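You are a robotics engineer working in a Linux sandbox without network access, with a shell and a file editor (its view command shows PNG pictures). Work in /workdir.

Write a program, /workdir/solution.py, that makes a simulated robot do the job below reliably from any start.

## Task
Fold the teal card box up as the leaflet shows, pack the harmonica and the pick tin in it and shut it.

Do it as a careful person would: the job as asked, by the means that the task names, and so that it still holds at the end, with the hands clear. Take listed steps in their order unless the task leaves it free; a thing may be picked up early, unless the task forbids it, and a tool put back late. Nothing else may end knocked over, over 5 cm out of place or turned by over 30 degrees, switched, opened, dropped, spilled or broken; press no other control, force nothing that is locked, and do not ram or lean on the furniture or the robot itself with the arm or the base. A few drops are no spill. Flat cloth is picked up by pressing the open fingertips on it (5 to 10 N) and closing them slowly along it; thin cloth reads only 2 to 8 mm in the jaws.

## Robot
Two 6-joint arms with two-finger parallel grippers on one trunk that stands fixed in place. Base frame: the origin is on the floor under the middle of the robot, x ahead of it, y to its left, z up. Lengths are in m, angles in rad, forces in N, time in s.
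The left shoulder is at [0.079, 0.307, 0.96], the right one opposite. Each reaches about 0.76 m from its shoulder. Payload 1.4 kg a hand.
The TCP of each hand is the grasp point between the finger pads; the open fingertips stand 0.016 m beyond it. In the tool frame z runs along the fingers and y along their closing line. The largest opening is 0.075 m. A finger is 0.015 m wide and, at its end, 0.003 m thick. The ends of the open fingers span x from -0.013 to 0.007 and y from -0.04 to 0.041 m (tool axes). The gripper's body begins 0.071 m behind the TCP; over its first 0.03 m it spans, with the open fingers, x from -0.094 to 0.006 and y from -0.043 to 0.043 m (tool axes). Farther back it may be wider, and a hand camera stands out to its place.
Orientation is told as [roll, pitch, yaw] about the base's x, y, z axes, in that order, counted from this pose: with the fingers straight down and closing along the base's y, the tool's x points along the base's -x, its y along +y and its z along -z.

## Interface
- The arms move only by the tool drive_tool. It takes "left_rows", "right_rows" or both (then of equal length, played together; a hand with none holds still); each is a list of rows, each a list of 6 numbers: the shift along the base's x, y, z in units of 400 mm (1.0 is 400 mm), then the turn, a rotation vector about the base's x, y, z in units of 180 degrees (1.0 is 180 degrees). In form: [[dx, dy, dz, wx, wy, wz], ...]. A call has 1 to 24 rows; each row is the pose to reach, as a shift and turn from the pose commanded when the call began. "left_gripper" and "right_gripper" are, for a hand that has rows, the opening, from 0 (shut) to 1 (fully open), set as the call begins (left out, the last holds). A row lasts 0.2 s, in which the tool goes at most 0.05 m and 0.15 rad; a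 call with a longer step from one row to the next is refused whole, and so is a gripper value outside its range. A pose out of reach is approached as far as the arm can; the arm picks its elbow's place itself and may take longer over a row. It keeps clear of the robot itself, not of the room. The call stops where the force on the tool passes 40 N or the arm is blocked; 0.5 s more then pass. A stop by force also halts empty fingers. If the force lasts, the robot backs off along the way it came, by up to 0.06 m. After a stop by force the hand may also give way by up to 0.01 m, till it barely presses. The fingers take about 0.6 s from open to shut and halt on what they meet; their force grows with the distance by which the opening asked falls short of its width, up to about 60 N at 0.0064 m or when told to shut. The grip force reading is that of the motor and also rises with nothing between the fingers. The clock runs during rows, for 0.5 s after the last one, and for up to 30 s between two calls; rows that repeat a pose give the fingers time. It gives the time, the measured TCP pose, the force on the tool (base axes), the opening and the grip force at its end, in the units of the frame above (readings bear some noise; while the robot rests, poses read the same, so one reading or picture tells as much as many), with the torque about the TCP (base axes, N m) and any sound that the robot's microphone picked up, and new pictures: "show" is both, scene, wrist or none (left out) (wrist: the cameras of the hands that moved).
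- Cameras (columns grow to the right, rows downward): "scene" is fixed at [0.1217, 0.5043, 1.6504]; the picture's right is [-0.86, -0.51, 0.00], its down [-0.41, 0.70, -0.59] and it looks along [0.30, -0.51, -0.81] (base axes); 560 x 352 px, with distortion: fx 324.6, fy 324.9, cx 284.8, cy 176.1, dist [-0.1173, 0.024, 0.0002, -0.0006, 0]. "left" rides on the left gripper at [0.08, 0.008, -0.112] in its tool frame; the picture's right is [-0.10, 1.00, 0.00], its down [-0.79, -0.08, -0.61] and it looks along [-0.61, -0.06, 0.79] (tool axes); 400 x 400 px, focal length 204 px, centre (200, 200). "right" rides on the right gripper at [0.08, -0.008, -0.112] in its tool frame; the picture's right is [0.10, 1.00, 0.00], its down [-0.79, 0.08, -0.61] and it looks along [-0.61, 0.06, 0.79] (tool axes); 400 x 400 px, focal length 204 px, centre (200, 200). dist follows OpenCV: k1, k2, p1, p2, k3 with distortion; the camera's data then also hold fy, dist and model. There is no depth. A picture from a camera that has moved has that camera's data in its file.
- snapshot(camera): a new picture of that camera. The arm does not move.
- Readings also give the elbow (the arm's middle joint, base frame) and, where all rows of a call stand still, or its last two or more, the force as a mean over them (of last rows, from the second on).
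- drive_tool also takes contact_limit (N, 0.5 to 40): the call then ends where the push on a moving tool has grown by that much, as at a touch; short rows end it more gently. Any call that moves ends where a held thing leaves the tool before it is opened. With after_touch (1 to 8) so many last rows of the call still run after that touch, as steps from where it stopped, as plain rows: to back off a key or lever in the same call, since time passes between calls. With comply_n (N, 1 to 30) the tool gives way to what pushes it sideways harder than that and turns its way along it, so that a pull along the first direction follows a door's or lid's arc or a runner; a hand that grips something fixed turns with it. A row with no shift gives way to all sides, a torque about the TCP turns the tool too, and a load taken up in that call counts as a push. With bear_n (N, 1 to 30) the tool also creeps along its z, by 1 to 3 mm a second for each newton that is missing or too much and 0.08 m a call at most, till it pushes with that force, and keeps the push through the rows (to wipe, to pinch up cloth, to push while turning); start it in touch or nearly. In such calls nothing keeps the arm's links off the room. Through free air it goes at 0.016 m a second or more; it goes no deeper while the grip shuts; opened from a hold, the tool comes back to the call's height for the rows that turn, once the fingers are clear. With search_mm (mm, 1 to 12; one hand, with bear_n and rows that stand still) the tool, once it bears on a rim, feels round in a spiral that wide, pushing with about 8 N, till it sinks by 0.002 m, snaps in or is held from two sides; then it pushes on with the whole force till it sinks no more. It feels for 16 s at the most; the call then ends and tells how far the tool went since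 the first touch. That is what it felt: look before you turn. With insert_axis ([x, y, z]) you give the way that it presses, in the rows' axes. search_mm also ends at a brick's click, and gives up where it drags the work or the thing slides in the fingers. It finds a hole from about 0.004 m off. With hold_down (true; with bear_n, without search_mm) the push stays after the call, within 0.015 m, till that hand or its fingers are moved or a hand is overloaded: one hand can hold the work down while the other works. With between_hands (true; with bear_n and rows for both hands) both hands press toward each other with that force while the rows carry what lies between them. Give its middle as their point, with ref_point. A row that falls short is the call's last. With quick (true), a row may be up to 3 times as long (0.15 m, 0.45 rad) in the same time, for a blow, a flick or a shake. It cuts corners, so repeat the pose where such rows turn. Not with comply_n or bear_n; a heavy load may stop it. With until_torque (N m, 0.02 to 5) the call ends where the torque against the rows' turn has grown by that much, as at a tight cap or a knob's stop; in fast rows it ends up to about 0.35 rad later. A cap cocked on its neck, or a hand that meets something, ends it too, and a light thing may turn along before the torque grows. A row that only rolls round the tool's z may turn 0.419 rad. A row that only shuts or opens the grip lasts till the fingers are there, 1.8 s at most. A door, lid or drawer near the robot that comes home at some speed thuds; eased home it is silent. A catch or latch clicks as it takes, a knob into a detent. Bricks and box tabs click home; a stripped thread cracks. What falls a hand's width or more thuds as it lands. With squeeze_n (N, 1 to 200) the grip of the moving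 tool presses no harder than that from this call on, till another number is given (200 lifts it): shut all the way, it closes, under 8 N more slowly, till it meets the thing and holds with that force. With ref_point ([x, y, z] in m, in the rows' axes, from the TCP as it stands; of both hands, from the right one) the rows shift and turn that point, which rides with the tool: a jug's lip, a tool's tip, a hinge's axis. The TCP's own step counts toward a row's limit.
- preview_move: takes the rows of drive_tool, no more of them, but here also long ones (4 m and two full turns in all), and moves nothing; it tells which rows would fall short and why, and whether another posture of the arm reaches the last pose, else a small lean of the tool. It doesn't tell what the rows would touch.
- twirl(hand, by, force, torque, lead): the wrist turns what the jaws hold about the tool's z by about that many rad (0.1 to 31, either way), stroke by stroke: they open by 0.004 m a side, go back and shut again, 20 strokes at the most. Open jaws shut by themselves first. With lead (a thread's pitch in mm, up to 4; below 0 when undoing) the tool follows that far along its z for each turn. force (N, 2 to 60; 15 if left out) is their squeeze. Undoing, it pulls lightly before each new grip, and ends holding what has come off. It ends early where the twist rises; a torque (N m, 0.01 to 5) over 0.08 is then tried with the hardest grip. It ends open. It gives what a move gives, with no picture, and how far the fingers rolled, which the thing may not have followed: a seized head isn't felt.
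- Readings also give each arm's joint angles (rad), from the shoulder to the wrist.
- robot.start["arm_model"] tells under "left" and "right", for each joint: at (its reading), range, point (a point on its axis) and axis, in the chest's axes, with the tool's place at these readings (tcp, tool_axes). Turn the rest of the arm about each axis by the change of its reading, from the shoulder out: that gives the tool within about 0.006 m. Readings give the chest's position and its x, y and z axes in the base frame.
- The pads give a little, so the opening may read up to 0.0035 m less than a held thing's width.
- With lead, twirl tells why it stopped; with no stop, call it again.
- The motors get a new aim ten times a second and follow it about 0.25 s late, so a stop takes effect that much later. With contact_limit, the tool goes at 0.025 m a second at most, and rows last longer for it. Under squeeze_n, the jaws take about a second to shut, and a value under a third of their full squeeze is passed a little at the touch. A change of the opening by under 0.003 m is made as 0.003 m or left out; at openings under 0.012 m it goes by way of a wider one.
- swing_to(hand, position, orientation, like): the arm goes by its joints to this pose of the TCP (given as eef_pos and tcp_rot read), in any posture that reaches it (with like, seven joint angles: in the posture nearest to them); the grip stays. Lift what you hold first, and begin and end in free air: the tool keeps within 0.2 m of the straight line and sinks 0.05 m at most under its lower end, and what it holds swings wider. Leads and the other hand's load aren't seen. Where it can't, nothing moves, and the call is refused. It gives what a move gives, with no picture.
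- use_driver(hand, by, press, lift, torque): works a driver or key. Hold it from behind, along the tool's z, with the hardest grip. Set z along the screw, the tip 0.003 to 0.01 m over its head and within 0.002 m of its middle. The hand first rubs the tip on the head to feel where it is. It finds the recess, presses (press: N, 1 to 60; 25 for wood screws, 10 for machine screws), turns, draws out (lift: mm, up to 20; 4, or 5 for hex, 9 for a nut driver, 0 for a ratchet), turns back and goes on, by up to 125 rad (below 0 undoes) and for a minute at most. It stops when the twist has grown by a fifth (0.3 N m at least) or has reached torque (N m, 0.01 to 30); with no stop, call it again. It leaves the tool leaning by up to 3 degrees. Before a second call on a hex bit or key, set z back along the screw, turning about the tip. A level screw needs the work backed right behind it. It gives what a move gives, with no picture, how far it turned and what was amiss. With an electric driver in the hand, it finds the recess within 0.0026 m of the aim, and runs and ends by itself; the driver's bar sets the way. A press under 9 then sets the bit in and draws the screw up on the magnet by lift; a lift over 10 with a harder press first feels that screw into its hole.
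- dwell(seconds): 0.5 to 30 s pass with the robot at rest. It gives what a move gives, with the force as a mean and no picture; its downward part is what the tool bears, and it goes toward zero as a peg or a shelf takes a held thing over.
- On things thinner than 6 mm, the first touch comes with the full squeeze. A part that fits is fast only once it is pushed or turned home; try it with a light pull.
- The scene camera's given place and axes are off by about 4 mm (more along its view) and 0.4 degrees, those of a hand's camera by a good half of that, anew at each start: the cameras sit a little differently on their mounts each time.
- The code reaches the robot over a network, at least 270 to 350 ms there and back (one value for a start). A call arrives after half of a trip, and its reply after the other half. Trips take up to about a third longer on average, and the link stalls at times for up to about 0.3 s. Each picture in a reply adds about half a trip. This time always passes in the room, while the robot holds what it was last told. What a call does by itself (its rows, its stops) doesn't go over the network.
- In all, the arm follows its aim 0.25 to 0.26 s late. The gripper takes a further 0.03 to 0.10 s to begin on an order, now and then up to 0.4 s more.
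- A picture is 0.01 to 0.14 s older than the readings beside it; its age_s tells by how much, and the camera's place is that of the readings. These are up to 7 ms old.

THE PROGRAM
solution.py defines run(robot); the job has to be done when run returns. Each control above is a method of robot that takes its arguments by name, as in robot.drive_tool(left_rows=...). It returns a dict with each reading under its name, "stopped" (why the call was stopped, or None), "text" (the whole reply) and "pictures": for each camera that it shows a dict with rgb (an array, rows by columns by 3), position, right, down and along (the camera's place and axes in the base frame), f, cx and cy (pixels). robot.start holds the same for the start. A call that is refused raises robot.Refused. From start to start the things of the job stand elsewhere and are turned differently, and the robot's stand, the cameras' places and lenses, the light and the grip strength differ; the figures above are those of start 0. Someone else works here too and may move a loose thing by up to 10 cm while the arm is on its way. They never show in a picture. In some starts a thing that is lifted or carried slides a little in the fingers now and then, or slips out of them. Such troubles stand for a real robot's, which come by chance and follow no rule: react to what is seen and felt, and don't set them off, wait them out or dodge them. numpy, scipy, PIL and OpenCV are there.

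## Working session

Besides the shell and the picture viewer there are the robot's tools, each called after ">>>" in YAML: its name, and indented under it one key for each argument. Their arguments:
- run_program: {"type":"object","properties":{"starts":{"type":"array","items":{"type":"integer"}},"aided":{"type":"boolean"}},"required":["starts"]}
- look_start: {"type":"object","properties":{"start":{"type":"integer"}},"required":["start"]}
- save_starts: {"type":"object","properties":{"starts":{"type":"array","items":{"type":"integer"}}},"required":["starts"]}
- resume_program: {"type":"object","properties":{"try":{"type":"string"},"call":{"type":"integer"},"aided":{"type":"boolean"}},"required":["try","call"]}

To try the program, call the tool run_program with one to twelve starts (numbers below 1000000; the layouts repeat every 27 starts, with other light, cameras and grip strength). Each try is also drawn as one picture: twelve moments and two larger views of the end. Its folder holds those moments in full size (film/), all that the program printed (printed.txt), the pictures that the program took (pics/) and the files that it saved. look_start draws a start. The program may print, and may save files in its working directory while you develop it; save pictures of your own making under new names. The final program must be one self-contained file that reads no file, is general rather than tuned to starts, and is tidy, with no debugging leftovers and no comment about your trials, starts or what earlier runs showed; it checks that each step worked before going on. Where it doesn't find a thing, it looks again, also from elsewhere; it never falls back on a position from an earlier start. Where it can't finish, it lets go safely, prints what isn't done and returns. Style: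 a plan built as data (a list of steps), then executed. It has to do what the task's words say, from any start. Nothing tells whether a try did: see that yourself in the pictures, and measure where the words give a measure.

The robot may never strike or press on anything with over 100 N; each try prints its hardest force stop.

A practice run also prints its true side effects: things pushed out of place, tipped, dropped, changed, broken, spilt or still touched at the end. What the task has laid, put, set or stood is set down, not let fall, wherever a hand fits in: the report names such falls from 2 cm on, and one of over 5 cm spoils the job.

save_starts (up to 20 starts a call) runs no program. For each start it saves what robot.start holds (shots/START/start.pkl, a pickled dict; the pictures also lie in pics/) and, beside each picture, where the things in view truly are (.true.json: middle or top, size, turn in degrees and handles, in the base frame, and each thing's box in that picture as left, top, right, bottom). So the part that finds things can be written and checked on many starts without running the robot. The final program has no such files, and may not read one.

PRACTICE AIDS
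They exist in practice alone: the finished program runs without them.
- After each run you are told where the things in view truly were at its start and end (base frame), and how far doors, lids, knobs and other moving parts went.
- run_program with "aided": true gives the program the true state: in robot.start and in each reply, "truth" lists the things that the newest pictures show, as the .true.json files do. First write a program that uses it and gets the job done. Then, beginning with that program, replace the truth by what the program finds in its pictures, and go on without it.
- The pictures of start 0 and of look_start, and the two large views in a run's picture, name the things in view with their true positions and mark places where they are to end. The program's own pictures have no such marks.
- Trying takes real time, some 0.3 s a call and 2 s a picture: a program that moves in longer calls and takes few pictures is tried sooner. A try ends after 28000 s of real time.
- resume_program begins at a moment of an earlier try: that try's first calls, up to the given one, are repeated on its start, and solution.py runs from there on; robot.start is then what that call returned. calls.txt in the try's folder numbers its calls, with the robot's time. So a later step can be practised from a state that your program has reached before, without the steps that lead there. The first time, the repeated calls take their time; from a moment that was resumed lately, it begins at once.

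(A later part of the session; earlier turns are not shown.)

```bash
cd /workdir; w/L
```

```text
/workdir/runs/060_start3
#44 l -119,-1,11 e 1,-1,3 F -1,-2,3 w0.0 r 121,1,9 e 0,1,1 F -1,1,1 w0.0 
#45 l -121,-2,1 e 10,13,16 F 2,2,6 w0.0 r 122,-0,1 e -7,15,16 F -1,-1,7 w0.0 
#46 l -116,22,3 e 22,26,16 F 2,3,4 w0.0 r 106,-45,-1 e -12,-24,19 F -1,-8,12 w0.0 
#47 l -116,20,69 e -0,-2,-3 F 2,2,-3 w0.0 r 104,-46,68 e -1,-1,-1 F -0,-0,-2 w0.0 
   T  ([0.416, -0.007, 0.752], -83.0, 0)
===== sides 5 14.68729083738144 5.999999999999996 [1. 6.]
#50 l -120,0,10 e 0,-0,2 F 0,-0,1 w0.0 r 119,2,11 e -1,2,3 F 1,-2,1 w0.0 
#51 l -121,-1,-0 e 20,24,25 F 0,1,9 w0.0 r 121,-1,1 e -12,29,27 F -1,0,9 w0.0 
#52 l -103,-61,-3 e 20,-24,29 F 1,-10,18 w0.0 r 116,29,2 e -32,43,23 F -1,5,4 w0.0 
#53 l -100,-61,63 e 3,0,-4 F -1,-0,-2 w0.0 r 118,26,72 e 2,-2,-0 F -1,0,-2 w0.0 
   T  ([0.413, -0.008, 0.752], -85.0, 0)
===== sides 9 -9.681832276028587 -2.0000000000000027 [-3. -1.]
#56 l -115,86,11 e -0,1,3 F -0,-2,2 w0.0 r 115,86,13 e -0,1,5 F -0,-4,2 w0.0 
#57 l -117,84,1 e 9,14,20 F 2,5,3 w0.0 r 116,83,1 e -7,15,21 F -1,2,7 w0.0 
#58 l -106,96,1 e 25,17,15 F 3,3,3 w0.0 r 122,67,1 e 9,3,27 F 2,-2,6 w0.0 
#59 l -108,96,68 e -2,-0,-3 F 1,-0,-3 w0.0 r 123,66,67 e 1,-1,-4 F 1,1,-2 w0.0 
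   T  ([0.412, -0.003, 0.752], -64.0, 0)
===== ears 5 24.9105252506275 21.000000000000004 [-1.  5.]
#62 l -115,87,12 e -0,2,4 F -1,-2,2 w0.0 r 117,-84,9 e 1,1,1 F -1,1,2 w0.0 
#63 l -117,83,0 e 12,8,16 F 0,0,7 w0.0 r 116,-86,1 e -1,16,14 F 1,-1,9 w0.0 
#64 l -127,59,-1 e -4,-7,21 F -4,-8,8 w0.0 r 121,-65,3 e -7,31,13 F 2,2,5 w0.0 
#65 l -127,58,68 e -0,-1,-1 F -1,-0,-2 w0.0 r 122,-64,72 e 1,1,-1 F -1,-0,-3 w0.0 
   T  ([0.415, -0.007, 0.752], -82.0, 0)
===== earsdiag 5 -22.58994121073244 -18.0 [ 3. -4.]
#68 l -105,168,13 e 0,3,5 F -3,-6,0 w0.0 r 103,165,12 e -3,0,4 F -1,10,-0 w0.0 
#69 l -107,164,-0 e 9,14,24 F -0,2,6 w0.0 r 105,163,2 e -7,16,29 F -1,8,6 w0.0 
  !! reach right [137. 131.  14.] 16.8 [0.38 1.43 0.49 0.9  1.38 0.41]
#70 l -29,193,1 e 90,34,18 F 5,2,3 w0.0 r 164,98,0 e 61,-46,35 F 2,-4,9 w0.0  right hand out of reach, approached as far as the arm can: row 3 (row 3: the arm is stretched; short by 0.008 m and 0.0 ra
    return _move(s,paths,grip,**k)
  File "solution.py", line 353, in move
    return s.rows({h:s.toread(h,v+[v[-1]]*hold) for h,v in out.items()},grip,**k)
           ~~~~~~^^^^^^^^^^^^^^^^^^^^^^^^^^^^^^^^^^^^^^^^^^^^^^^^^^^^^^^^^^^^^^^^
  File "solution.py", line 82, in rows
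    if 'out of reach' in o['text']: s.save(); raise RuntimeError('stopped')
                                              ^^^^^^^^^^^^^^^^^^^^^^^^^^^^^
RuntimeError: stopped
```

```bash
cd /workdir; grep -h "out of reach" runs/060*/log.txt | cut -c100-900; which black autopep8 yapf ruff pyflakes flake8 pycodestyle; python3 -V; ls runs/041*/pics runs/054*/pics runs/040*/pics| head -80; python3 - <<'E'
import cv2,glob,numpy as np
fs=[]
for r in ('033','034','040','041','054','056'):
    f=sorted(x for x in glob.glob(f'/workdir/runs/{r}*/pics/*.png') if 'scene' not in x); fs+=f[-2:] if r!='056' else f[1:3]
ims=[cv2.imread(f)[::-1,::-1] for f in fs]
cv2.imwrite('/workdir/w/m.png',np.vstack([np.hstack(ims[i:i+4]) for i in range(0,12,4)]))
E
```

```text
ch, approached as far as the arm can: row 3 (row 3: the arm is stretched; short by 0.008 m and 0.0 rad)
Python 3.13.15
runs/040_start3/pics:
244_left.json
244_left.png
247_right.json
247_right.png
249_right.json
249_right.png
251_right.json
251_right.png
253_right.json
253_right.png
255_right.json
255_right.png
257_right.json
257_right.png
260_right.json
260_right.png
262_right.json
262_right.png
264_right.json
264_right.png
266_right.json
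266_right.png
268_right.json
268_right.png
270_right.json
270_right.png
272_right.json
272_right.png
276_right.json
276_right.png
278_left.json
278_left.png
279_right.json
279_right.png

runs/041_start3/pics:
280_right.json
280_right.png
287_left.json
287_left.png
288_right.json
288_right.png
289_scene.json
289_scene.png
293_left.json
293_left.png
294_right.json
294_right.png
295_scene.json
295_scene.png

runs/054_start3/pics:
312_right.json
312_right.png
314_right.json
314_right.png
316_left.json
316_left.png
317_right.json
317_right.png
319_right.json
319_right.png
321_right.json
321_right.png
324_left.json
324_left.png
325_right.json
325_right.png
329_left.json
329_left.png
331_left.json
331_left.png
332_right.json
332_right.png
334_left.json
334_left.png
336_left.json
336_left.png
339_left.jsonwhich: no black in (/usr/local/sbin:/usr/local/bin:/usr/sbin:/usr/bin:/sbin:/bin)
which: no autopep8 in (/usr/local/sbin:/usr/local/bin:/usr/sbin:/usr/bin:/sbin:/bin)
which: no yapf in (/usr/local/sbin:/usr/local/bin:/usr/sbin:/usr/bin:/sbin:/bin)
which: no ruff in (/usr/local/sbin:/usr/local/bin:/usr/sbin:/usr/bin:/sbin:/bin)
which: no pyflakes in (/usr/local/sbin:/usr/local/bin:/usr/sbin:/usr/bin:/sbin:/bin)
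which: no flake8 in (/usr/local/sbin:/usr/local/bin:/usr/sbin:/usr/bin:/sbin:/bin)
which: no pycodestyle in (/usr/local/sbin:/usr/local/bin:/usr/sbin:/usr/bin:/sbin:/bin)
```

View /workdir/w/m.png

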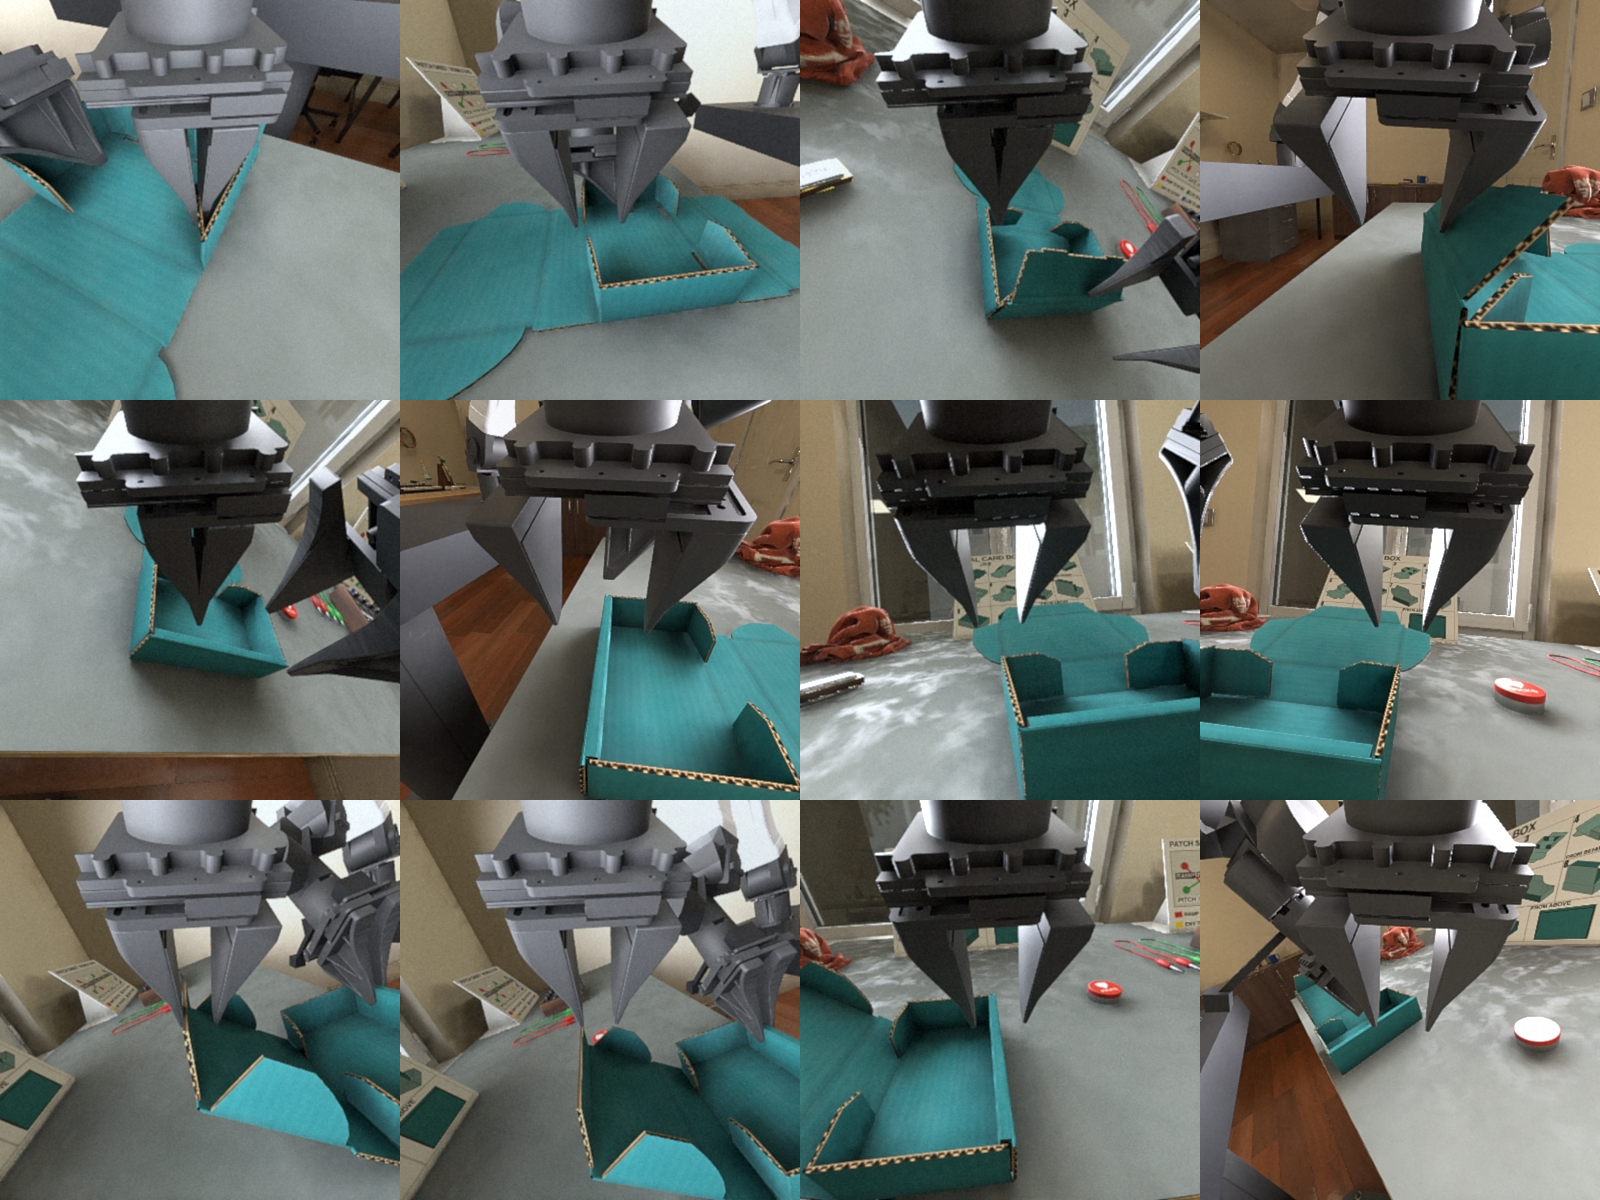

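```bash
cd /workdir; for r in 021 030 033; do w/L $r | cut -c1-130 | head -64; done
```

```text
/workdir/runs/021_start3
#44 r 63,-35,78 e -3,-4,-2 F -1,-1,-2 w0.0 
#45 r 18,-1,-2 e -38,36,54 F 1,-1,19 w0.0 
#46 l -92,-34,77 e 2,-5,-3 F -0,-3,-3 w0.0 
#47 l -129,-2,-2 e 6,5,13 F -2,-5,8 w37.9 
#48 l -110,-0,0 e -59,-4,-5 F -13,-1,5 w38.9 
     tip [-128.4   -0.4   -2.7] rot [-0.3 -9.5 -0.2]
#49 l -99,1,23 e -66,-6,-23 F -13,-5,1 w38.9 
     tip [-117.6    1.5   20. ] rot [-0.2 -9.9 -0.7]
   T ls=28 ([0.415, -0.018, 0.751], -90.0, 0)
#51 l -130,-0,36 e 2,-0,-2 F 1,4,-1 w38.0 
   T ls=9 ([0.415, -0.018, 0.751], -90.0, 0)
#53 l -111,-3,7 e -13,-2,-2 F -4,-1,-0 w38.2 
     tip [-128.3   -2.8   -1.3] rot [ -0.5 -25.6   0.1]
#54 l -100,-2,39 e -10,-3,-16 F 0,6,-5 w38.2 
     tip [-114.9   -1.9   27.1] rot [ -0.4 -39.1  -0.2]
   T ls=46 ([0.415, -0.018, 0.751], -90.0, 0)
#56 l -54,-1,40 e -9,1,0 F -2,-2,2 w38.1 
   T ls=120 ([0.415, -0.018, 0.751], -90.0, 0)
#58 l -52,-1,38 e -8,2,1 F -3,-2,2 w38.1 
#59 l -51,-1,38 e -8,2,1 F -2,-1,1 w38.1 
   T ls=126 ([0.415, -0.018, 0.751], -90.0, 0)
#61 l -119,1,54 e -4,1,-3 F 0,3,-0 w38.0 
   T ls=72 ([0.415, -0.018, 0.751], -90.0, 0)
== left done at call 62
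#63 l -119,-3,75 e -4,-3,-5 F -1,-2,-2 w38.0 
#64 l -18,-2,-3 e 44,36,58 F -2,-2,19 w0.0 
#65 r 10,-2,78 e -0,-2,-2 F 0,1,-2 w0.0 
#66 r 128,1,-1 e -6,8,13 F -1,-0,7 w37.9 
#67 r 108,0,0 e 55,-2,-3 F 15,-4,5 w39.0 
     tip [127.2   0.4  -2.6] rot [0.  9.4 0.4]
#68 r 99,1,20 e 63,-6,-22 F 11,-0,-0 w39.0 
     tip [118.1   1.   17.1] rot [0.4 9.8 0.4]
#69 r 89,2,37 e 58,-6,-11 F 7,5,5 w38.8 
     tip [107.6   1.6  32.9] rot [ 0.3 12.1  0.3]
   T rs=48 ls=72 ([0.416, -0.012, 0.751], -90.0, 0)
#71 r 132,-0,34 e 1,-0,-4 F -3,6,-2 w38.0 
   T rs=21 ls=72 ([0.416, -0.012, 0.751], -90.0, 0)
#73 r 103,-3,9 e 5,-2,-0 F 2,-1,1 w38.1 
     tip [120.4  -2.9   0.2] rot [-0.5 26.4  0.5]
#74 r 97,-2,41 e 6,-3,-14 F 1,1,-3 w38.2 
     tip [111.5  -2.4  28.8] rot [-0.6 39.5  0.1]
   T rs=51 ls=72 ([0.416, -0.012, 0.751], -90.0, 0)
#76 r 54,-3,41 e 9,-1,1 F 2,-2,3 w38.1 
   T rs=121 ls=72 ([0.416, -0.012, 0.751], -90.0, 0)
#78 r 51,-3,39 e 7,0,1 F 2,-3,2 w38.1 
#79 r 51,-3,39 e 7,0,1 F 3,-1,2 w38.1 
   T rs=127 ls=72 ([0.416, -0.012, 0.751], -90.0, 0)
#81 r 115,1,56 e -0,1,-1 F 0,1,-1 w38.0 
   T rs=73 ls=72 ([0.416, -0.012, 0.751], -90.0, 0)
== right done at call 82
#83 r 116,-1,77 e 1,-1,-3 F -2,3,-3 w38.0 
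#84 r 120,-89,16 e -0,1,2 F 0,0,3 w0.0 
#85 r 107,-92,15 e 51,-67,-1 F 0,-1,-2 w0.0  right hand out of reach, approached as far as the arm can: row 1 (row 1: the arm woul
   T ls=72 rs=73 ([0.416, -0.012, 0.751], -90.0, 0)
#87 r 114,-76,20 e 48,-70,-2 F -2,2,-3 w0.0 
#88 r 115,-70,23 e 47,-67,-1 F -1,4,-4 w0.0 
#89 r 115,-70,23 e 47,-67,-1 F -1,0,-1 w0.0 
   T ls=72 rs=73 ([0.416, -0.013, 0.751], -90.0, 0)
#91 r 106,-87,19 e 50,-7,-62 F 0,1,-1 w0.0  right hand out of reach, approached as far as the arm can: row 2 (row 2: the arm would
   T ls=72 rs=73 ([0.416, -0.013, 0.751], -90.0, 0)
#93 r 174,82,-5 e 54,-8,-19 F 4,-9,17 w0.0 
#94 r 164,81,-4 e 101,52,-17 F 13,4,20 w0.0 
   T ls=72 rs=73 ([0.416, -0.013, 0.751], -90.0, 0)
/workdir/runs/030_start3
#83 l -10,-2,75 e -1,-1,-5 F -1,-3,-2 w0.0 
#84 l -28,-1,-3 e 36,31,50 F -1,-2,15 w0.0 
#85 r 115,-1,78 e -0,-1,-2 F -0,1,-1 w38.0 
  !! near r rs:2@7[8,-21,-41]
#86 r 46,1,17 e -15,16,38 F 2,1,11 w0.0 
#87 r 46,1,15 e -16,16,36 F 2,0,10 w0.0 
   T rs=158 ls=72 rfe=-70 rbe=-70 ([0.416, -0.014, 0.751], -90.0, 0)
#89 r 113,-2,76 e -2,-2,-4 F -1,2,-2 w0.0 
   T ls=72 rs=91 rfe=-36 rbe=-36 ([0.416, -0.014, 0.751], -90.0, 0)
== over right done at call 90
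  !! near r rfe:-4@1[-6,4,-11]
#91 r 114,-98,32 e 3,-3,20 F 10,-7,27 w0.0 
  !! near r rfe:-2@0[-22,-8,-19]
#92 r 111,-109,27 e 68,-51,10 F -1,0,-0 w0.0  stopped in row 3 (right hand): the force on the tool passed its limit at 40 N (the r
           ~~~~~~^^^^^^^^^^^^^^^^^^^^^^^^^^^^^^^^^^^^^^^^^^
  File "solution.py", line 444, in move
    return _move(s,paths,grip,**k)
  File "solution.py", line 350, in move
    return s.rows({h:s.toread(h,v+[v[-1]]*hold) for h,v in out.items()},grip,**k)
           ~~~~~~^^^^^^^^^^^^^^^^^^^^^^^^^^^^^^^^^^^^^^^^^^^^^^^^^^^^^^^^^^^^^^^^
  File "solution.py", line 83, in rows
    s.save(); raise RuntimeError('stopped')
/workdir/runs/033_start3
#91 l -29,-3,77 e -2,-2,-3 F 1,0,-2 w0.0 
#92 l -56,-2,-3 e 27,19,41 F 1,2,14 w0.0 
#93 r 108,-82,22 e -0,0,0 F -0,0,2 w44.6 
#94 r 74,-89,20 e 1,-2,-2 F 2,0,0 w5.3 
   T rfe=24 ls=72 rs=88 rbe=-36 ([0.422, -0.018, 0.751], -86.0, 0)
  !! near r rfe:-0@0[4,10,-11]
#96 r 48,-56,22 e -3,-3,-0 F 0,-1,1 w5.5 
   T rfe=83 ls=72 rs=87 rbe=-36 ([0.422, -0.018, 0.751], -86.0, 0)
  !! near r rfe:-0@0[3,11,-13] rs:2@2[8,-12,-16]
#98 r 65,-19,22 e -3,3,-0 F 2,1,-1 w5.6 
   T rfe=144 ls=72 rs=85 rbe=-36 ([0.422, -0.018, 0.751], -86.0, 0)
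  !! near r rfe:-1@0[3,-1,-13]
#100 r 66,-22,21 e -2,1,-1 F 0,1,-0 w2.1 
   T rfe=147 rs=89 ls=72 rbe=-36 ([0.419, -0.019, 0.751], -87.0, 0)
  !! near r rs:3@0[9,-19,-16] rfe:-4@0[-4,-10,-10]
#102 r 53,-52,21 e 2,0,-1 F 1,-4,1 w11.1 
#103 r 54,-55,72 e 3,-3,-3 F -1,0,-2 w30.1 
   T ls=72 rfe=85 rs=86 rbe=-36 ([0.419, -0.019, 0.751], -87.0, 0)
#105 r 54,-54,76 e 3,-2,-4 F -1,0,-1 w30.1 
#106 r 106,83,23 e -2,0,1 F -1,0,1 w45.1 
  !! near r rbe:-0@0[2,-3,-11]
#107 r 107,81,23 e -0,-1,1 F 1,-1,0 w5.0 
   T rbe=-35 ls=72 rs=89 rfe=85 ([0.42, -0.019, 0.751], -87.0, 0)
  !! near r rbe:2@0[8,-13,-15]
#109 r 53,57,24 e 3,3,2 F 2,-7,0 w5.1 
   T rbe=84 ls=72 rs=90 rfe=85 ([0.42, -0.019, 0.751], -87.0, 0)
  !! near r rbe:-1@0[5,-10,-12]
#111 r 67,26,22 e -1,4,0 F -2,3,0 w5.1 
   T rbe=144 ls=72 rs=88 rfe=85 ([0.42, -0.019, 0.751], -87.0, 0)
#113 r 67,26,22 e -1,3,-0 F -2,3,0 w2.0 
   T rbe=145 ls=72 rs=89 rfe=85 ([0.42, -0.019, 0.751], -87.0, 0)
  !! near r rbe:-3@0[1,8,-9]
#115 r 50,51,20 e -0,-1,-2 F 0,-4,0 w11.0 
#116 r 51,51,73 e 0,-1,-2 F -2,5,-2 w30.0 
   T ls=72 rbe=84 rs=85 rfe=85 ([0.42, -0.019, 0.751], -87.0, 0)
== ears right done at call 117
#118 r 51,51,77 e 0,-1,-3 F -2,8,-2 w30.0 
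#119 r 26,0,-1 e -31,31,48 F 1,-2,17 w0.0 
#120 l -59,-4,76 e 1,-3,-4 F 0,-0,-1 w0.0 
#121 l -55,-0,24 e -0,10,25 F -4,-2,8 w0.0 
#122 l -55,-0,24 e 0,10,25 F -6,-1,8 w0.0 
   T ls=141 rs=85 rfe=85 rbe=84 lbe=-13 lfe=-13 ([0.42, -0.019, 0.751], -87.0, 0)
#124 l -114,-2,75 e 1,-1,-5 F 0,0,-2 w0.0 
   T rs=85 rfe=85 rbe=84 ls=82 ([0.42, -0.019, 0.751], -87.0, 0)
== over left done at call 125
#126 r 24,-1,78 e -1,-0,-2 F -2,4,-1 w0.0 
  !! near r rs:1@2[4,-19,-41]
#127 r 57,-3,-2 e -21,17,40 F -1,4,15 w0.0 
#128 l -86,-90,25 e 1,-0,3 F -2,-0,2 w45.4 
#129 l -74,-90,23 e -1,-3,1 F -3,-1,-0 w5.0 
   T lfe=19 rs=85 rfe=85 rbe=84 ls=91 ([0.42, -0.019, 0.751], -87.0, 0)
  !! near l lfe:1@0[4,-11,-10]
#131 l -49,-58,20 e 1,-4,-2 F -3,-5,-0 w5.1 
   T lfe=84 rs=85 rfe=85 rbe=84 ls=89 ([0.42, -0.019, 0.751], -87.0, 0)
  !! near l lfe:-1@0[4,-10,-13] ls:1@2[7,11,-15]
#133 l -67,-23,21 e 1,-0,-1 F -5,-5,1 w5.2 
   T lfe=143 rs=85 ls=86 rfe=85 rbe=84 ([0.42, -0.019, 0.751], -87.0, 0)
  !! near l ls:3@0[8,13,-16]
#135 l -68,-23,21 e 0,-0,-1 F -0,-2,-1 w2.0 
   T lfe=149 rs=85 ls=90 rfe=85 rbe=84 ([0.419, -0.019, 0.752], -87.0, 0)
  !! near l ls:3@0[9,18,-16] lfe:-3@0[-4,10,-9]
#137 l -53,-53,21 e -3,-1,-1 F -2,-2,-2 w11.0 
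#138 l -54,-52,74 e -3,-0,-1 F -1,1,-2 w30.0 
```

```bash
cd /workdir; for r in 034 036 040 041 054 056 058; do w/L $r | cut -c1-150 | sed 's/rfe=[0-9]* //; s/lfe=[0-9]* //; s/rbe=[0-9]* //; s/lbe=[0-9]* //' | head -70; done; sed -n '/^def run/,$p' runs/036*/solution.py; sed -n '/^def run/,$p' runs/035*/solution.py
```

```text
/workdir/runs/034_start3
#153 l -52,49,75 e -2,-3,-5 F -4,-7,-1 w30.1 
  !! near r rs:1@0[5,-19,-41]
#154 r 56,-3,78 e 1,-4,-2 F -0,1,-3 w0.0 
#155 l -89,-6,15 e -1,2,2 F -1,-1,1 w30.1 r 88,-8,18 e 1,0,4 F 1,1,1 w30.0 
  !! near l ls:-0@0[5,0,-18]
  !! near r rs:-0@0[1,0,-18]
#156 l -88,-7,14 e -0,1,-0 F 0,2,0 w2.1 r 88,-8,16 e 1,-0,2 F 1,-2,0 w2.1 
  !! near l ls:-0@0[-20,1,-10]
  !! near r rs:0@0[-20,-1,-10]
#157 l -88,-39,51 e 0,-1,-1 F 1,1,2 w2.1 r 88,-39,49 e 1,-2,-2 F -0,2,-2 w2.1 
   T ls=82 rs=85 fw=50 wt=2 iw=1 ([0.396, -0.022, 0.796], -87.0, 51)
  !! near l ls:1@2[-15,0,-17]
  !! near r rs:1@2[-8,0,-15]
#160 l -90,-8,16 e -1,0,2 F -3,-5,1 w2.1 r 89,-9,17 e 1,-1,3 F 1,-3,1 w2.1 
#161 l -88,-8,17 e -0,-0,3 F -1,-2,0 w30.1 r 89,-8,15 e 1,-0,1 F 1,-2,-1 w30.1 
#162 l -100,-8,80 e -2,-0,-5 F 1,2,-3 w30.1 r 96,-8,81 e 2,-0,-4 F -3,7,-1 w30.1 
   T ls=82 rs=87 fw=24 wt=1 iw=1 ([0.418, -0.02, 0.751], -87.0, 0)
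== pitch done at call 164
#165 r 61,-150,88 e 1,-0,-2 F -2,2,2 w0.0 
#166 l -16,18,-1 e 40,30,63 F 1,4,21 w0.0 
#167 r 10,-164,15 e -2,2,-1 F 1,-1,2 w0.0 
  !! near r iw:-2@0[1,-4,-13]
#168 r 11,-75,90 e -0,-10,-2 F 1,-4,-0 w0.0 
   T iw=6 wt=7 ls=82 fw=75 rs=86 ([0.418, -0.02, 0.751], -87.0, 0)
#171 r 10,-107,90 e -1,-4,1 F -2,4,1 w53.5 
   T iw=5 wt=6 ls=82 fw=74 rs=86 ([0.418, -0.02, 0.751], -87.0, 0)
== up done at call 173
#174 r 13,-60,94 e 1,-26,-9 F -0,-5,0 w53.3 
   T iw=12 wt=16 ls=81 fw=91 rs=85 ([0.418, -0.02, 0.751], -87.0, 0)
  !! hands 25 0 [ -85.  -66. -123.]
#177 r 13,-53,89 e -3,-22,-4 F -0,-5,2 w53.4 
   T iw=13 wt=25 ls=81 fw=91 rs=85 ([0.418, -0.02, 0.751], -87.0, 0)
  !! hands 27 0 [ -7. -53.  34.]
#180 r 13,-47,83 e -3,-5,9 F 0,-2,4 w53.5 
   T iw=13 wt=36 ls=81 fw=91 rs=85 ([0.418, -0.02, 0.751], -87.0, 0)
  !! hands 13 1 [-74. -59. -49.]
#183 l -17,17,65 e -2,-1,-5 F 2,3,-1 w0.0 
#184 l -131,28,109 e -1,-2,-1 F -2,-3,-1 w0.0 
   T iw=12 wt=37 fw=91 rs=85 ls=81 ([0.418, -0.02, 0.751], -87.0, 0)
== half done at call 186
  !! near r iw:-4@1[-1,-31,-33]
#187 r 10,-41,56 e -15,18,26 F 1,-3,9 w53.5 
   T wt=24 iw=1 fw=91 ls=82 rs=84 ([0.458, -0.014, 0.751], -85.0, 0)
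  !! near r iw:-1@0[5,-16,-74]
#190 r 10,-77,57 e -20,21,59 F 7,-7,24 w53.0 
   T wt=38 iw=1 fw=94 ls=80 rs=83 ([0.458, -0.014, 0.751], -85.0, 0)
  !! near r iw:-7@0[-12,-41,-63]
#193 r 10,-80,52 e -21,47,64 F 11,-2,27 w53.2 
   T wt=38 iw=1 fw=96 ls=76 rs=81 ([0.458, -0.014, 0.751], -85.0, 0)
== roll done at call 195
/workdir/runs/036_start3
#174 r 12,-113,68 e -0,-3,1 F -2,1,0 w53.6 
     tip [ 12. -88.  78.]
   T iw=3 wt=4 ls=82 fw=68 rs=86 ([0.418, -0.02, 0.751], -87.0, 0)
#176 r 12,-77,67 e 0,-10,-3 F 1,-4,1 w53.5 
     tip [ 12. -52.  78.]
   T iw=6 wt=8 fw=91 ls=81 rs=86 ([0.418, -0.02, 0.751], -87.0, 0)
#178 r 13,-70,66 e 1,-16,-4 F 2,-5,3 w53.4 
     tip [ 13. -44.  76.]
   T iw=11 wt=16 fw=91 ls=81 rs=85 ([0.418, -0.02, 0.751], -87.0, 0)
  !! hands 24 0 [-15. -46.  40.]
#180 r 13,-60,59 e 1,-15,-2 F 2,-5,3 w53.4 
     tip [ 12. -35.  69.]
   T wt=38 iw=12 fw=92 ls=81 rs=85 ([0.418, -0.02, 0.751], -87.0, 0)
  !! hands 18 0 [-21. -45.  30.]
#182 r 13,-54,51 e 1,-14,0 F 2,-6,4 w53.4 
     tip [ 12. -29.  61.]
   T wt=58 iw=12 fw=92 ls=82 rs=85 ([0.418, -0.02, 0.751], -87.0, 0)
  !! hands 16 0 [-15. -39.  32.]
#184 r 7,-44,48 e -5,-5,9 F 1,-5,7 w53.6 
     tip [  7. -19.  59.]
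   T wt=61 iw=18 fw=92 ls=83 rs=85 ([0.418, -0.02, 0.751], -87.0, 0)
  !! hands 22 1 [-90. -72. -50.]
#186 l -18,18,67 e -3,-0,-3 F 3,5,-2 w0.0 
#187 l -130,29,107 e 0,-1,-2 F 3,9,-1 w0.0 
   T wt=61 iw=14 fw=91 rs=85 ls=83 ([0.425, -0.016, 0.751], -86.0, 0)
== half done at call 189
#190 r 2,-31,45 e -10,10,15 F 1,-2,5 w53.7 
     tip [ 2. -7. 57.]
   T wt=66 iw=16 fw=91 rs=85 ls=85 ([0.437, -0.011, 0.751], -86.0, 0)
#192 r -2,-33,41 e -13,13,21 F 1,-3,5 w53.7 
     tip [-1. -9. 54.]
   T wt=69 iw=18 fw=91 rs=86 ls=86 ([0.447, -0.003, 0.751], -86.0, 0)
#194 r -2,-34,36 e -13,20,26 F 0,-1,5 w53.8 
     tip [ -1. -10.  49.]
   T wt=75 iw=20 fw=91 rs=87 ls=87 ([0.451, 0.0, 0.751], -86.0, 0)
== roll done at call 195
/workdir/runs/040_start3
  !! hands 18 0 [-148.  -59.  -87.]
#195 l -132,-31,108 e -2,-1,-2 F 1,-0,2 w0.0 
#196 r 12,-44,36 e -13,12,12 F -2,0,3 w49.7 
   T wt=97 iw=17 fw=91 rs=90 ls=90 ([0.431, -0.019, 0.751], -85.0, 0)
     tip [  8. -19.  36.]
#198 r 12,-40,27 e -14,19,21 F -1,1,5 w44.8 
   T wt=98 iw=24 fw=91 rs=90 ls=90 ([0.429, -0.02, 0.751], -85.0, 0)
     tip [ 11. -16.  27.]
#200 r 19,-49,7 e -8,11,8 F -1,2,1 w37.7 
   T iw=45 fw=88 wt=97 rs=91 ls=90 ([0.42, -0.027, 0.751], -86.0, 0)
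     tip [ 13. -20.   6.]
#202 r 19,-48,4 e -6,11,6 F -1,2,0 w30.1 
   T iw=56 fw=88 wt=97 rs=91 ls=90 ([0.415, -0.033, 0.752], -86.0, 0)
     tip [ 14. -28.   4.]
#204 r 15,-47,4 e -6,12,5 F -2,1,0 w22.2 
   T iw=76 fw=89 wt=88 rs=91 ls=89 ([0.415, -0.035, 0.752], -86.0, 0)
     tip [ 13. -36.   4.]
#206 r 17,-55,5 e -0,1,1 F -0,1,-1 w13.7  stopped in row 4 (right hand): the held thing left the tool; the commanded pose is now the measured one
   T fw=90 iw=100 wt=78 rs=90 ls=89 ([0.413, -0.039, 0.752], -86.0, 0)
     tip [ 14. -46.   5.]
== pinch done at call 207
  !! hands 13 1 [-134.   -7.  -84.]
#208 l -63,-53,50 e -1,-0,0 F -2,-5,1 w0.0 
   T fw=90 iw=100 wt=79 ls=89 rs=90 ([0.413, -0.039, 0.752], -86.0, 0)
     tip [ 14. -46.   5.]
#210 l -66,-53,46 e 23,15,34 F -1,-1,10 w0.0  heard: click, click
   T fw=90 iw=98 wt=81 ls=89 rs=90 ([0.413, -0.039, 0.752], -86.0, 0)
     tip [ 14. -46.   5.]
#212 l -67,-54,44 e 51,32,62 F -0,-1,20 w0.0 
   T fw=90 iw=90 wt=89 ls=89 rs=90 ([0.413, -0.039, 0.752], -86.0, 0)
     tip [ 14. -46.   5.]
#214 r 14,-53,6 e 1,0,-6 F -1,2,-2 w9.6 
   T fw=90 iw=90 wt=90 ls=89 rs=90 ([0.413, -0.039, 0.752], -86.0, 0)
     tip [ 14. -48.   6.]
#216 r 13,-53,6 e 1,-0,-6 F -1,2,-0 w8.5 
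   T fw=90 iw=90 wt=90 ls=89 rs=90 ([0.413, -0.039, 0.752], -86.0, 0)
     tip [ 13. -49.   6.]
== pinch done at call 217
#218 l -70,-58,40 e 75,44,78 F 2,1,26 w0.0 
   T fw=90 iw=90 wt=91 ls=89 rs=90 ([0.413, -0.039, 0.752], -86.0, 0)
     tip [ 13. -49.   6.]
#220 r 13,-53,6 e 1,-0,-6 F -0,1,-1 w22.5 
   T fw=90 iw=88 wt=91 ls=89 rs=90 ([0.413, -0.039, 0.752], -86.0, 0)
     tip [ 13. -42.   6.]
#222 r 13,-53,6 e 1,0,-6 F -0,0,-2 w59.5 
#223 r 14,-55,86 e 2,-2,-4 F 1,0,-1 w59.5 
   T wt=91 ls=89 fw=90 iw=88 rs=90 ([0.412, -0.039, 0.752], -86.0, 0)
     tip [ 14. -24.  86.]
#225 l -64,-54,78 e -2,-2,-2 F -1,-3,-1 w0.0 
   T wt=91 fw=89 iw=88 ls=89 rs=90 ([0.412, -0.04, 0.752], -86.0, 0)
== front done at call 227
/workdir/runs/041_start3
#228 r 129,-21,109 e -1,-1,-1 F -0,4,-0 w29.5 
#229 l -130,-24,109 e 0,-4,-1 F 2,8,-0 w30.0 
#230 l -86,24,22 e 0,-1,2 F -0,-0,2 w30.0 r 86,25,23 e -0,0,3 F 0,0,3 w29.5 
#231 l -87,23,23 e -1,-2,2 F -1,0,1 w2.1 r 87,25,23 e 1,0,3 F -0,0,2 w2.1 
#232 l -87,19,44 e -1,2,2 F 0,1,2 w2.1 r 88,21,46 e 2,4,4 F 0,-3,1 w2.1 
   T ls=90 rs=91 bw=57 iw=88 wt=91 fw=89 l=7 ([0.402, -0.041, 0.809], -86.0, 65)
#236 l -87,4,23 e -1,1,3 F 3,1,1 w2.1 r 86,5,23 e -0,3,3 F -0,0,4 w2.0 
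#237 l -87,26,22 e -1,1,2 F 0,0,-0 w30.1 r 86,27,23 e -1,2,3 F 0,0,2 w30.0 
#238 l -89,22,84 e -3,-3,-6 F -1,0,-2 w30.1 r 87,25,87 e 1,0,-3 F 1,0,-1 w30.0 
   T ls=89 rs=90 wt=91 fw=89 bw=26 iw=88 ([0.393, -0.042, 0.751], -86.0, 0)
== back done at call 241
/workdir/runs/054_start3
#254 r 106,164,8 e -2,-4,3 F 1,1,1 w0.0 
   T ls=89 bw=26 wt=90 rs=90 fw=89 ([0.365, -0.003, 0.751], -90.0, 0)
#256 l -1,134,-3 e 45,53,77 F 0,0,21 w0.0 
   T rlw=28 bw=24 llw=1 rs=90 ls=89 wt=90 ([0.365, 0.001, 0.774], -90.0, 24)
  hold [ -1. 134.  -3.]
#259 r 83,165,25 e 19,1,-15 F 3,-0,-1 w0.0 
   T rlw=83 bw=24 llw=1 rs=90 wt=90 ([0.365, 0.001, 0.774], -90.0, 24)
  tip [ 83. 165.  25.]
#261 r 58,165,1 e -17,28,55 F 2,-2,12 w0.0 
   T rlw=172 bw=24 llw=1 rs=90 wt=90 ([0.365, 0.001, 0.774], -90.0, 24)
  tip [ 58. 165.   1.]
#263 r 132,149,108 e 2,1,-2 F 0,7,-1 w0.0 
#264 l 4,130,102 e -1,-4,-6 F -4,-4,-2 w0.0 
   T rlw=95 bw=24 llw=1 rs=90 wt=90 ls=89 ([0.36, 0.001, 0.751], -90.0, 0)
== wing done at call 266
#267 l 9,136,106 e -0,-3,-4 F -0,-0,-1 w0.0 
#268 l -109,169,11 e -1,1,6 F -1,-6,2 w0.0 
   T llw=1 rlw=95 bw=24 ls=89 wt=90 ([0.36, 0.001, 0.751], -90.0, 0)
#270 r 0,135,-1 e -45,55,76 F -0,0,18 w0.0 
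   T llw=20 bw=24 rlw=95 ls=89 wt=90 ([0.363, -0.001, 0.774], -90.0, 24)
  hold [  0. 135.  -1.]
#273 l -79,169,32 e -16,4,-8 F -3,1,-1 w0.0 
   T llw=92 bw=24 rlw=95 ls=89 rs=90 wt=90 ([0.363, -0.001, 0.774], -90.0, 24)
  tip [-79. 169.  32.]
#275 l -52,165,1 e 23,28,55 F -1,1,11 w0.0 
   T llw=172 bw=24 rlw=95 ls=89 wt=90 ([0.363, -0.001, 0.775], -90.0, 24)
  tip [-52. 165.   1.]
#277 l -128,151,110 e 2,3,-0 F 1,3,-2 w0.0 
#278 r -3,132,101 e 2,-1,-5 F 1,-0,-1 w0.0 
   T llw=96 rlw=95 bw=25 rs=90 ls=89 wt=90 ([0.358, -0.001, 0.751], -90.0, 0)
== wing2 done at call 280
#281 l -151,60,129 e -1,0,-1 F -1,-6,-1 w0.0 
#282 r 50,-52,28 e -0,1,2 F -1,-1,2 w34.0 
#283 r 50,-53,27 e -0,0,1 F -1,-0,2 w8.7 
#284 r 49,-54,26 e -9,7,9 F 3,-4,6 w8.7 
   T rs=90 wt=90 iw=90 fw=90 llw=96 bw=24 ls=89 rlw=95 ([0.358, -0.001, 0.752], -90.0, 0)
== anchored done at call 286
#287 l -149,60,165 e 1,-0,-5 F -1,-2,-1 w0.0 
#288 l -28,214,55 e 2,-1,5 F 1,4,2 w60.4 
   T rs=90 wt=90 iw=90 fw=90 llw=96 rlw=95 bw=20 ls=89 ([0.358, -0.001, 0.752], -90.0, 0)
#290 l -28,42,164 e 2,9,0 F 2,6,2 w60.5 
   T lf=2 rs=90 wt=90 iw=90 fw=90 llw=95 l=10 rlw=95 bw=77 ([0.358, -0.001, 0.752], -90.0, 0)
#292 l -29,45,166 e 1,2,2 F -1,-2,-1 w41.6 
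#293 l -29,53,166 e 1,1,2 F -1,-1,-0 w22.6 
#294 l -29,64,166 e 1,1,2 F 1,5,1 w2.0 
  !! hands 25 5 [-179.  -24.  -96.]
#295 l -30,127,124 e -0,0,-2 F -1,1,1 w2.0 
   T lf=114 llw=95 rs=90 l=6 wt=90 iw=90 fw=90 bw=49 rlw=95 ([0.358, -0.001, 0.752], -90.0, 0)
#297 l -29,150,128 e 1,-2,1 F -3,-9,-0 w2.0 
#298 l -29,152,129 e 1,-0,2 F -0,-0,0 w22.0 
   T lf=59 rs=90 wt=90 iw=90 fw=90 llw=95 rlw=95 bw=42 ([0.358, -0.001, 0.752], -90.0, 0)
#300 l -30,133,176 e 0,-2,-3 F -1,0,-4 w22.0 
   T rs=90 wt=90 iw=90 fw=90 lf=59 llw=95 bw=40 ls=89 rlw=95 ([0.358, -0.001, 0.752], -90.0, 0)
== flap done at call 301
/workdir/runs/056_start3
#302 r 49,-53,27 e -1,0,1 F 1,-4,2 w8.7 
#303 r 49,-53,27 e -1,0,1 F 0,-0,2 w33.7 
#304 r 51,-55,87 e 1,-2,-3 F -1,1,-3 w33.7 
#305 r 246,-3,141 e -4,-3,1 F 2,4,0 w33.7 
#306 l -57,-29,172 e 3,1,2 F 2,4,1 w22.0 
#307 l -18,-53,31 e 2,0,5 F -2,-2,2 w34.0 
#308 l -19,-53,29 e 1,-0,3 F -0,-1,1 w8.8 
#309 l -19,-53,29 e 1,-0,3 F -1,-1,1 w8.8 
#310 l 70,6,30 e -2,-1,4 F -1,-1,1 w8.8 
#311 l -21,-51,30 e -0,2,4 F -1,3,1 w8.8 
#312 l -20,-52,30 e -0,1,4 F -1,2,1 w33.8 
#313 l -18,-53,86 e 2,0,-4 F -2,4,-2 w33.8 
   T wt=88 iw=91 fw=89 ls=89 rs=90 bw=38 llw=95 rlw=95 lf=59 ([0.386, -0.018, 0.751], 0.0, 0)
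== turned done at call 315
#316 l -21,-55,177 e 0,0,-3 F -4,7,-4 w33.8 
#317 l 48,211,154 e -2,-0,0 F -9,-3,-1 w75.0 
#318 r 87,-14,64 e 1,0,4 F -2,-0,2 w0.0 
#319 r 94,-17,43 e 24,27,64 F 2,1,15 w0.0 
   T rs=90 lf=59 wt=88 iw=91 fw=89 rlw=95 bw=38 ls=89 ([0.386, -0.018, 0.752], 0.0, 0)
#321 l 50,190,38 e -1,3,4 F 4,1,1 w75.0 
   T rs=90 lf=59 rlw=95 wt=88 fw=89 bw=38 ls=89 ([0.386, -0.018, 0.752], 0.0, 0)
   tip [ 49. 161.  67.]
#323 l 47,81,86 e -2,3,-4 F -0,2,0 w75.0 
   T rs=90 l=6 rlw=95 wt=88 bw=88 lf=59 fw=89 ls=89 ([0.386, -0.018, 0.752], 0.0, 0)
   tip [ 47.  55. 117.]
#325 l 47,60,91 e 1,5,2 F 0,2,2 w74.9 
   T rs=90 l=16 rlw=95 lf=59 bw=91 wt=88 fw=89 ls=89 ([0.386, -0.018, 0.752], 0.0, 0)
   tip [ 46.  34. 123.]
#327 l 46,44,82 e 2,3,6 F 0,2,1 w74.9 
   T rs=90 rlw=95 l=29 bw=91 wt=88 lf=59 fw=89 ls=89 ([0.386, -0.018, 0.752], 0.0, 0)
   tip [ 46.  18. 113.]
#329 l 47,33,74 e 3,-1,8 F -5,3,2 w75.0 
   T rlw=95 rs=90 l=40 bw=90 wt=88 lf=59 fw=89 ls=89 ([0.386, -0.018, 0.751], 0.0, 0)
   tip [ 46.   6. 105.]
#331 l 46,31,67 e 4,-4,15 F 3,-0,1 w75.0 
   T rlw=95 rs=90 l=48 bw=90 wt=88 lf=59 fw=89 ls=89 ([0.386, -0.018, 0.751], 0.0, 0)
   tip [46.  3. 95.]
== over done at call 332
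#333 r 98,-84,79 e -1,1,-6 F -2,0,-1 w0.0 
   T rlw=95 l=47 bw=90 rs=90 lf=59 wt=88 fw=89 ls=89 ([0.385, -0.019, 0.751], 0.0, 0)
   tip [47.  4. 95.]
   T rlw=95 l=47 bw=90 rs=90 lf=59 wt=88 fw=89 ls=89 ([0.385, -0.019, 0.751], 0.0, 0)
== low done at call 335
/workdir/runs/058_start3
#336 r 48,-46,123 e -2,1,-1 F 1,0,-1 w0.0 
   T lf=59 l=47 bw=90 rs=90 wt=88 fw=89 ls=89 ([0.385, -0.019, 0.751], 0.0, 0)
   tips [47.  4. 94.] [ 48. -46. 123.]
#338 l 47,29,63 e 4,-1,7 F -1,0,1 w75.0 r 49,-45,99 e 2,-1,6 F -3,-2,2 w0.0 
   T lf=70 l=52 bw=90 rs=90 wt=88 fw=89 ls=89 ([0.385, -0.02, 0.751], 0.0, 0)
   tips [47.  1. 90.] [ 49. -44.  99.]
     aim 40 72 [50.  2. 94.] [ 50. -45. 102.]
  !! hands 18 0 [-10.  17.  34.]
#340 l 46,28,60 e 4,6,4 F -2,4,1 w75.0 r 48,-43,85 e 2,-5,4 F 0,-2,2 w0.0 
   T lf=86 l=57 wt=88 bw=90 rs=90 fw=89 ls=89 ([0.385, -0.02, 0.751], 0.0, 0)
   tips [46. -3. 86.] [ 48. -43.  85.]
     aim 35 88 [50. -2. 89.] [ 50. -44.  88.]
  !! hands 7 0 [-8.  7. 23.]
#342 l 47,26,58 e 4,9,5 F -1,4,2 w75.0 r 50,-41,77 e 4,-10,1 F -0,-3,-0 w0.0 
   T lf=100 l=62 wt=88 bw=90 rs=90 fw=89 ls=89 ([0.385, -0.02, 0.751], 0.0, 0)
   tips [46. -7. 81.] [ 50. -41.  77.]
     aim 29 102 [50. -6. 83.] [ 50. -43.  74.]
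  !! hands 4 0 [-8.  6. 19.]
#344 l 46,26,52 e 5,11,7 F -2,5,4 w75.0 r 50,-41,66 e 3,-11,-2 F -1,-4,2 w0.0 
   T lf=101 l=72 wt=88 bw=88 rs=90 fw=89 ls=89 None
   tips [ 46. -10.  72.] [ 50. -41.  66.]
     aim 22 105 [ 50. -10.  75.] [ 50. -44.  61.]
  !! hands 6 0 [-7.  5. 22.]
#346 l 46,26,45 e 6,10,9 F -3,4,4 w75.0 r 50,-43,55 e 3,-10,-3 F -1,-3,1 w0.0 
   T wt=88 l=83 lf=93 fw=89 bw=86 ls=89 None
   tips [ 46. -11.  61.] [ 50. -43.  55.]
     aim 16 103 [ 50. -12.  68.] [ 50. -46.  51.]
== tucked done at call 347
#348 l 45,31,35 e 6,-7,12 F 1,-0,0 w75.0 r 48,-72,63 e -2,-1,-3 F 5,1,-3 w0.0 
   T l=92 rs=90 bw=87 wt=88 fw=89 lf=87 ls=89 ([0.384, -0.018, 0.751], 1.0, 0)
   tips [ 47. -10.  48.] [ 48. -75.  63.]
#350 l 46,29,34 e 7,-9,20 F -7,5,5 w75.0 
   T l=96 rs=90 bw=88 wt=89 fw=89 lf=84 ls=90 ([0.384, -0.018, 0.751], 1.0, 0)
   tips [ 46. -11.  42.] [ 48. -75.  63.]
#352 l 45,29,33 e 19,-24,43 F 3,0,12 w75.0 
   T l=96 rs=90 bw=88 wt=89 fw=89 lf=84 ls=90 None
   tips [ 45. -11.  41.] [ 48. -75.  63.]
== pressed done at call 353
#354 l 45,29,33 e 19,-24,43 F 0,1,12 w75.0 
   T l=96 rs=90 bw=88 wt=89 fw=89 lf=84 ls=90 None
   tips [ 45. -11.  41.] [ 48. -75.  63.]
#356 l 50,48,118 e -0,-1,-2 F 8,-6,0 w75.0 
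   T wt=89 fw=89 lf=84 l=96 rs=90 bw=88 ls=90 ([0.384, -0.018, 0.751], 1.0, 0)
   tips [ 50.   9. 128.] [ 48. -75.  63.]
#358 l 50,48,117 e -0,-1,-2 F 2,-2,-1 w75.0 
   T wt=89 fw=89 lf=84 l=96 rs=90 bw=88 ls=90 None
   tips [ 50.   9. 128.] [ 48. -75.  63.]
def run(robot):
    w=World(robot); w.load('/workdir/runs/034_start3/state_173.pkl')
    roll_over(w); w.dump('roll')
    w.save()
def run(robot):
    w=World(robot); w.load('/workdir/runs/034_start3/state_173.pkl')
    roll_over(w); w.dump('roll')
    w.save()
```

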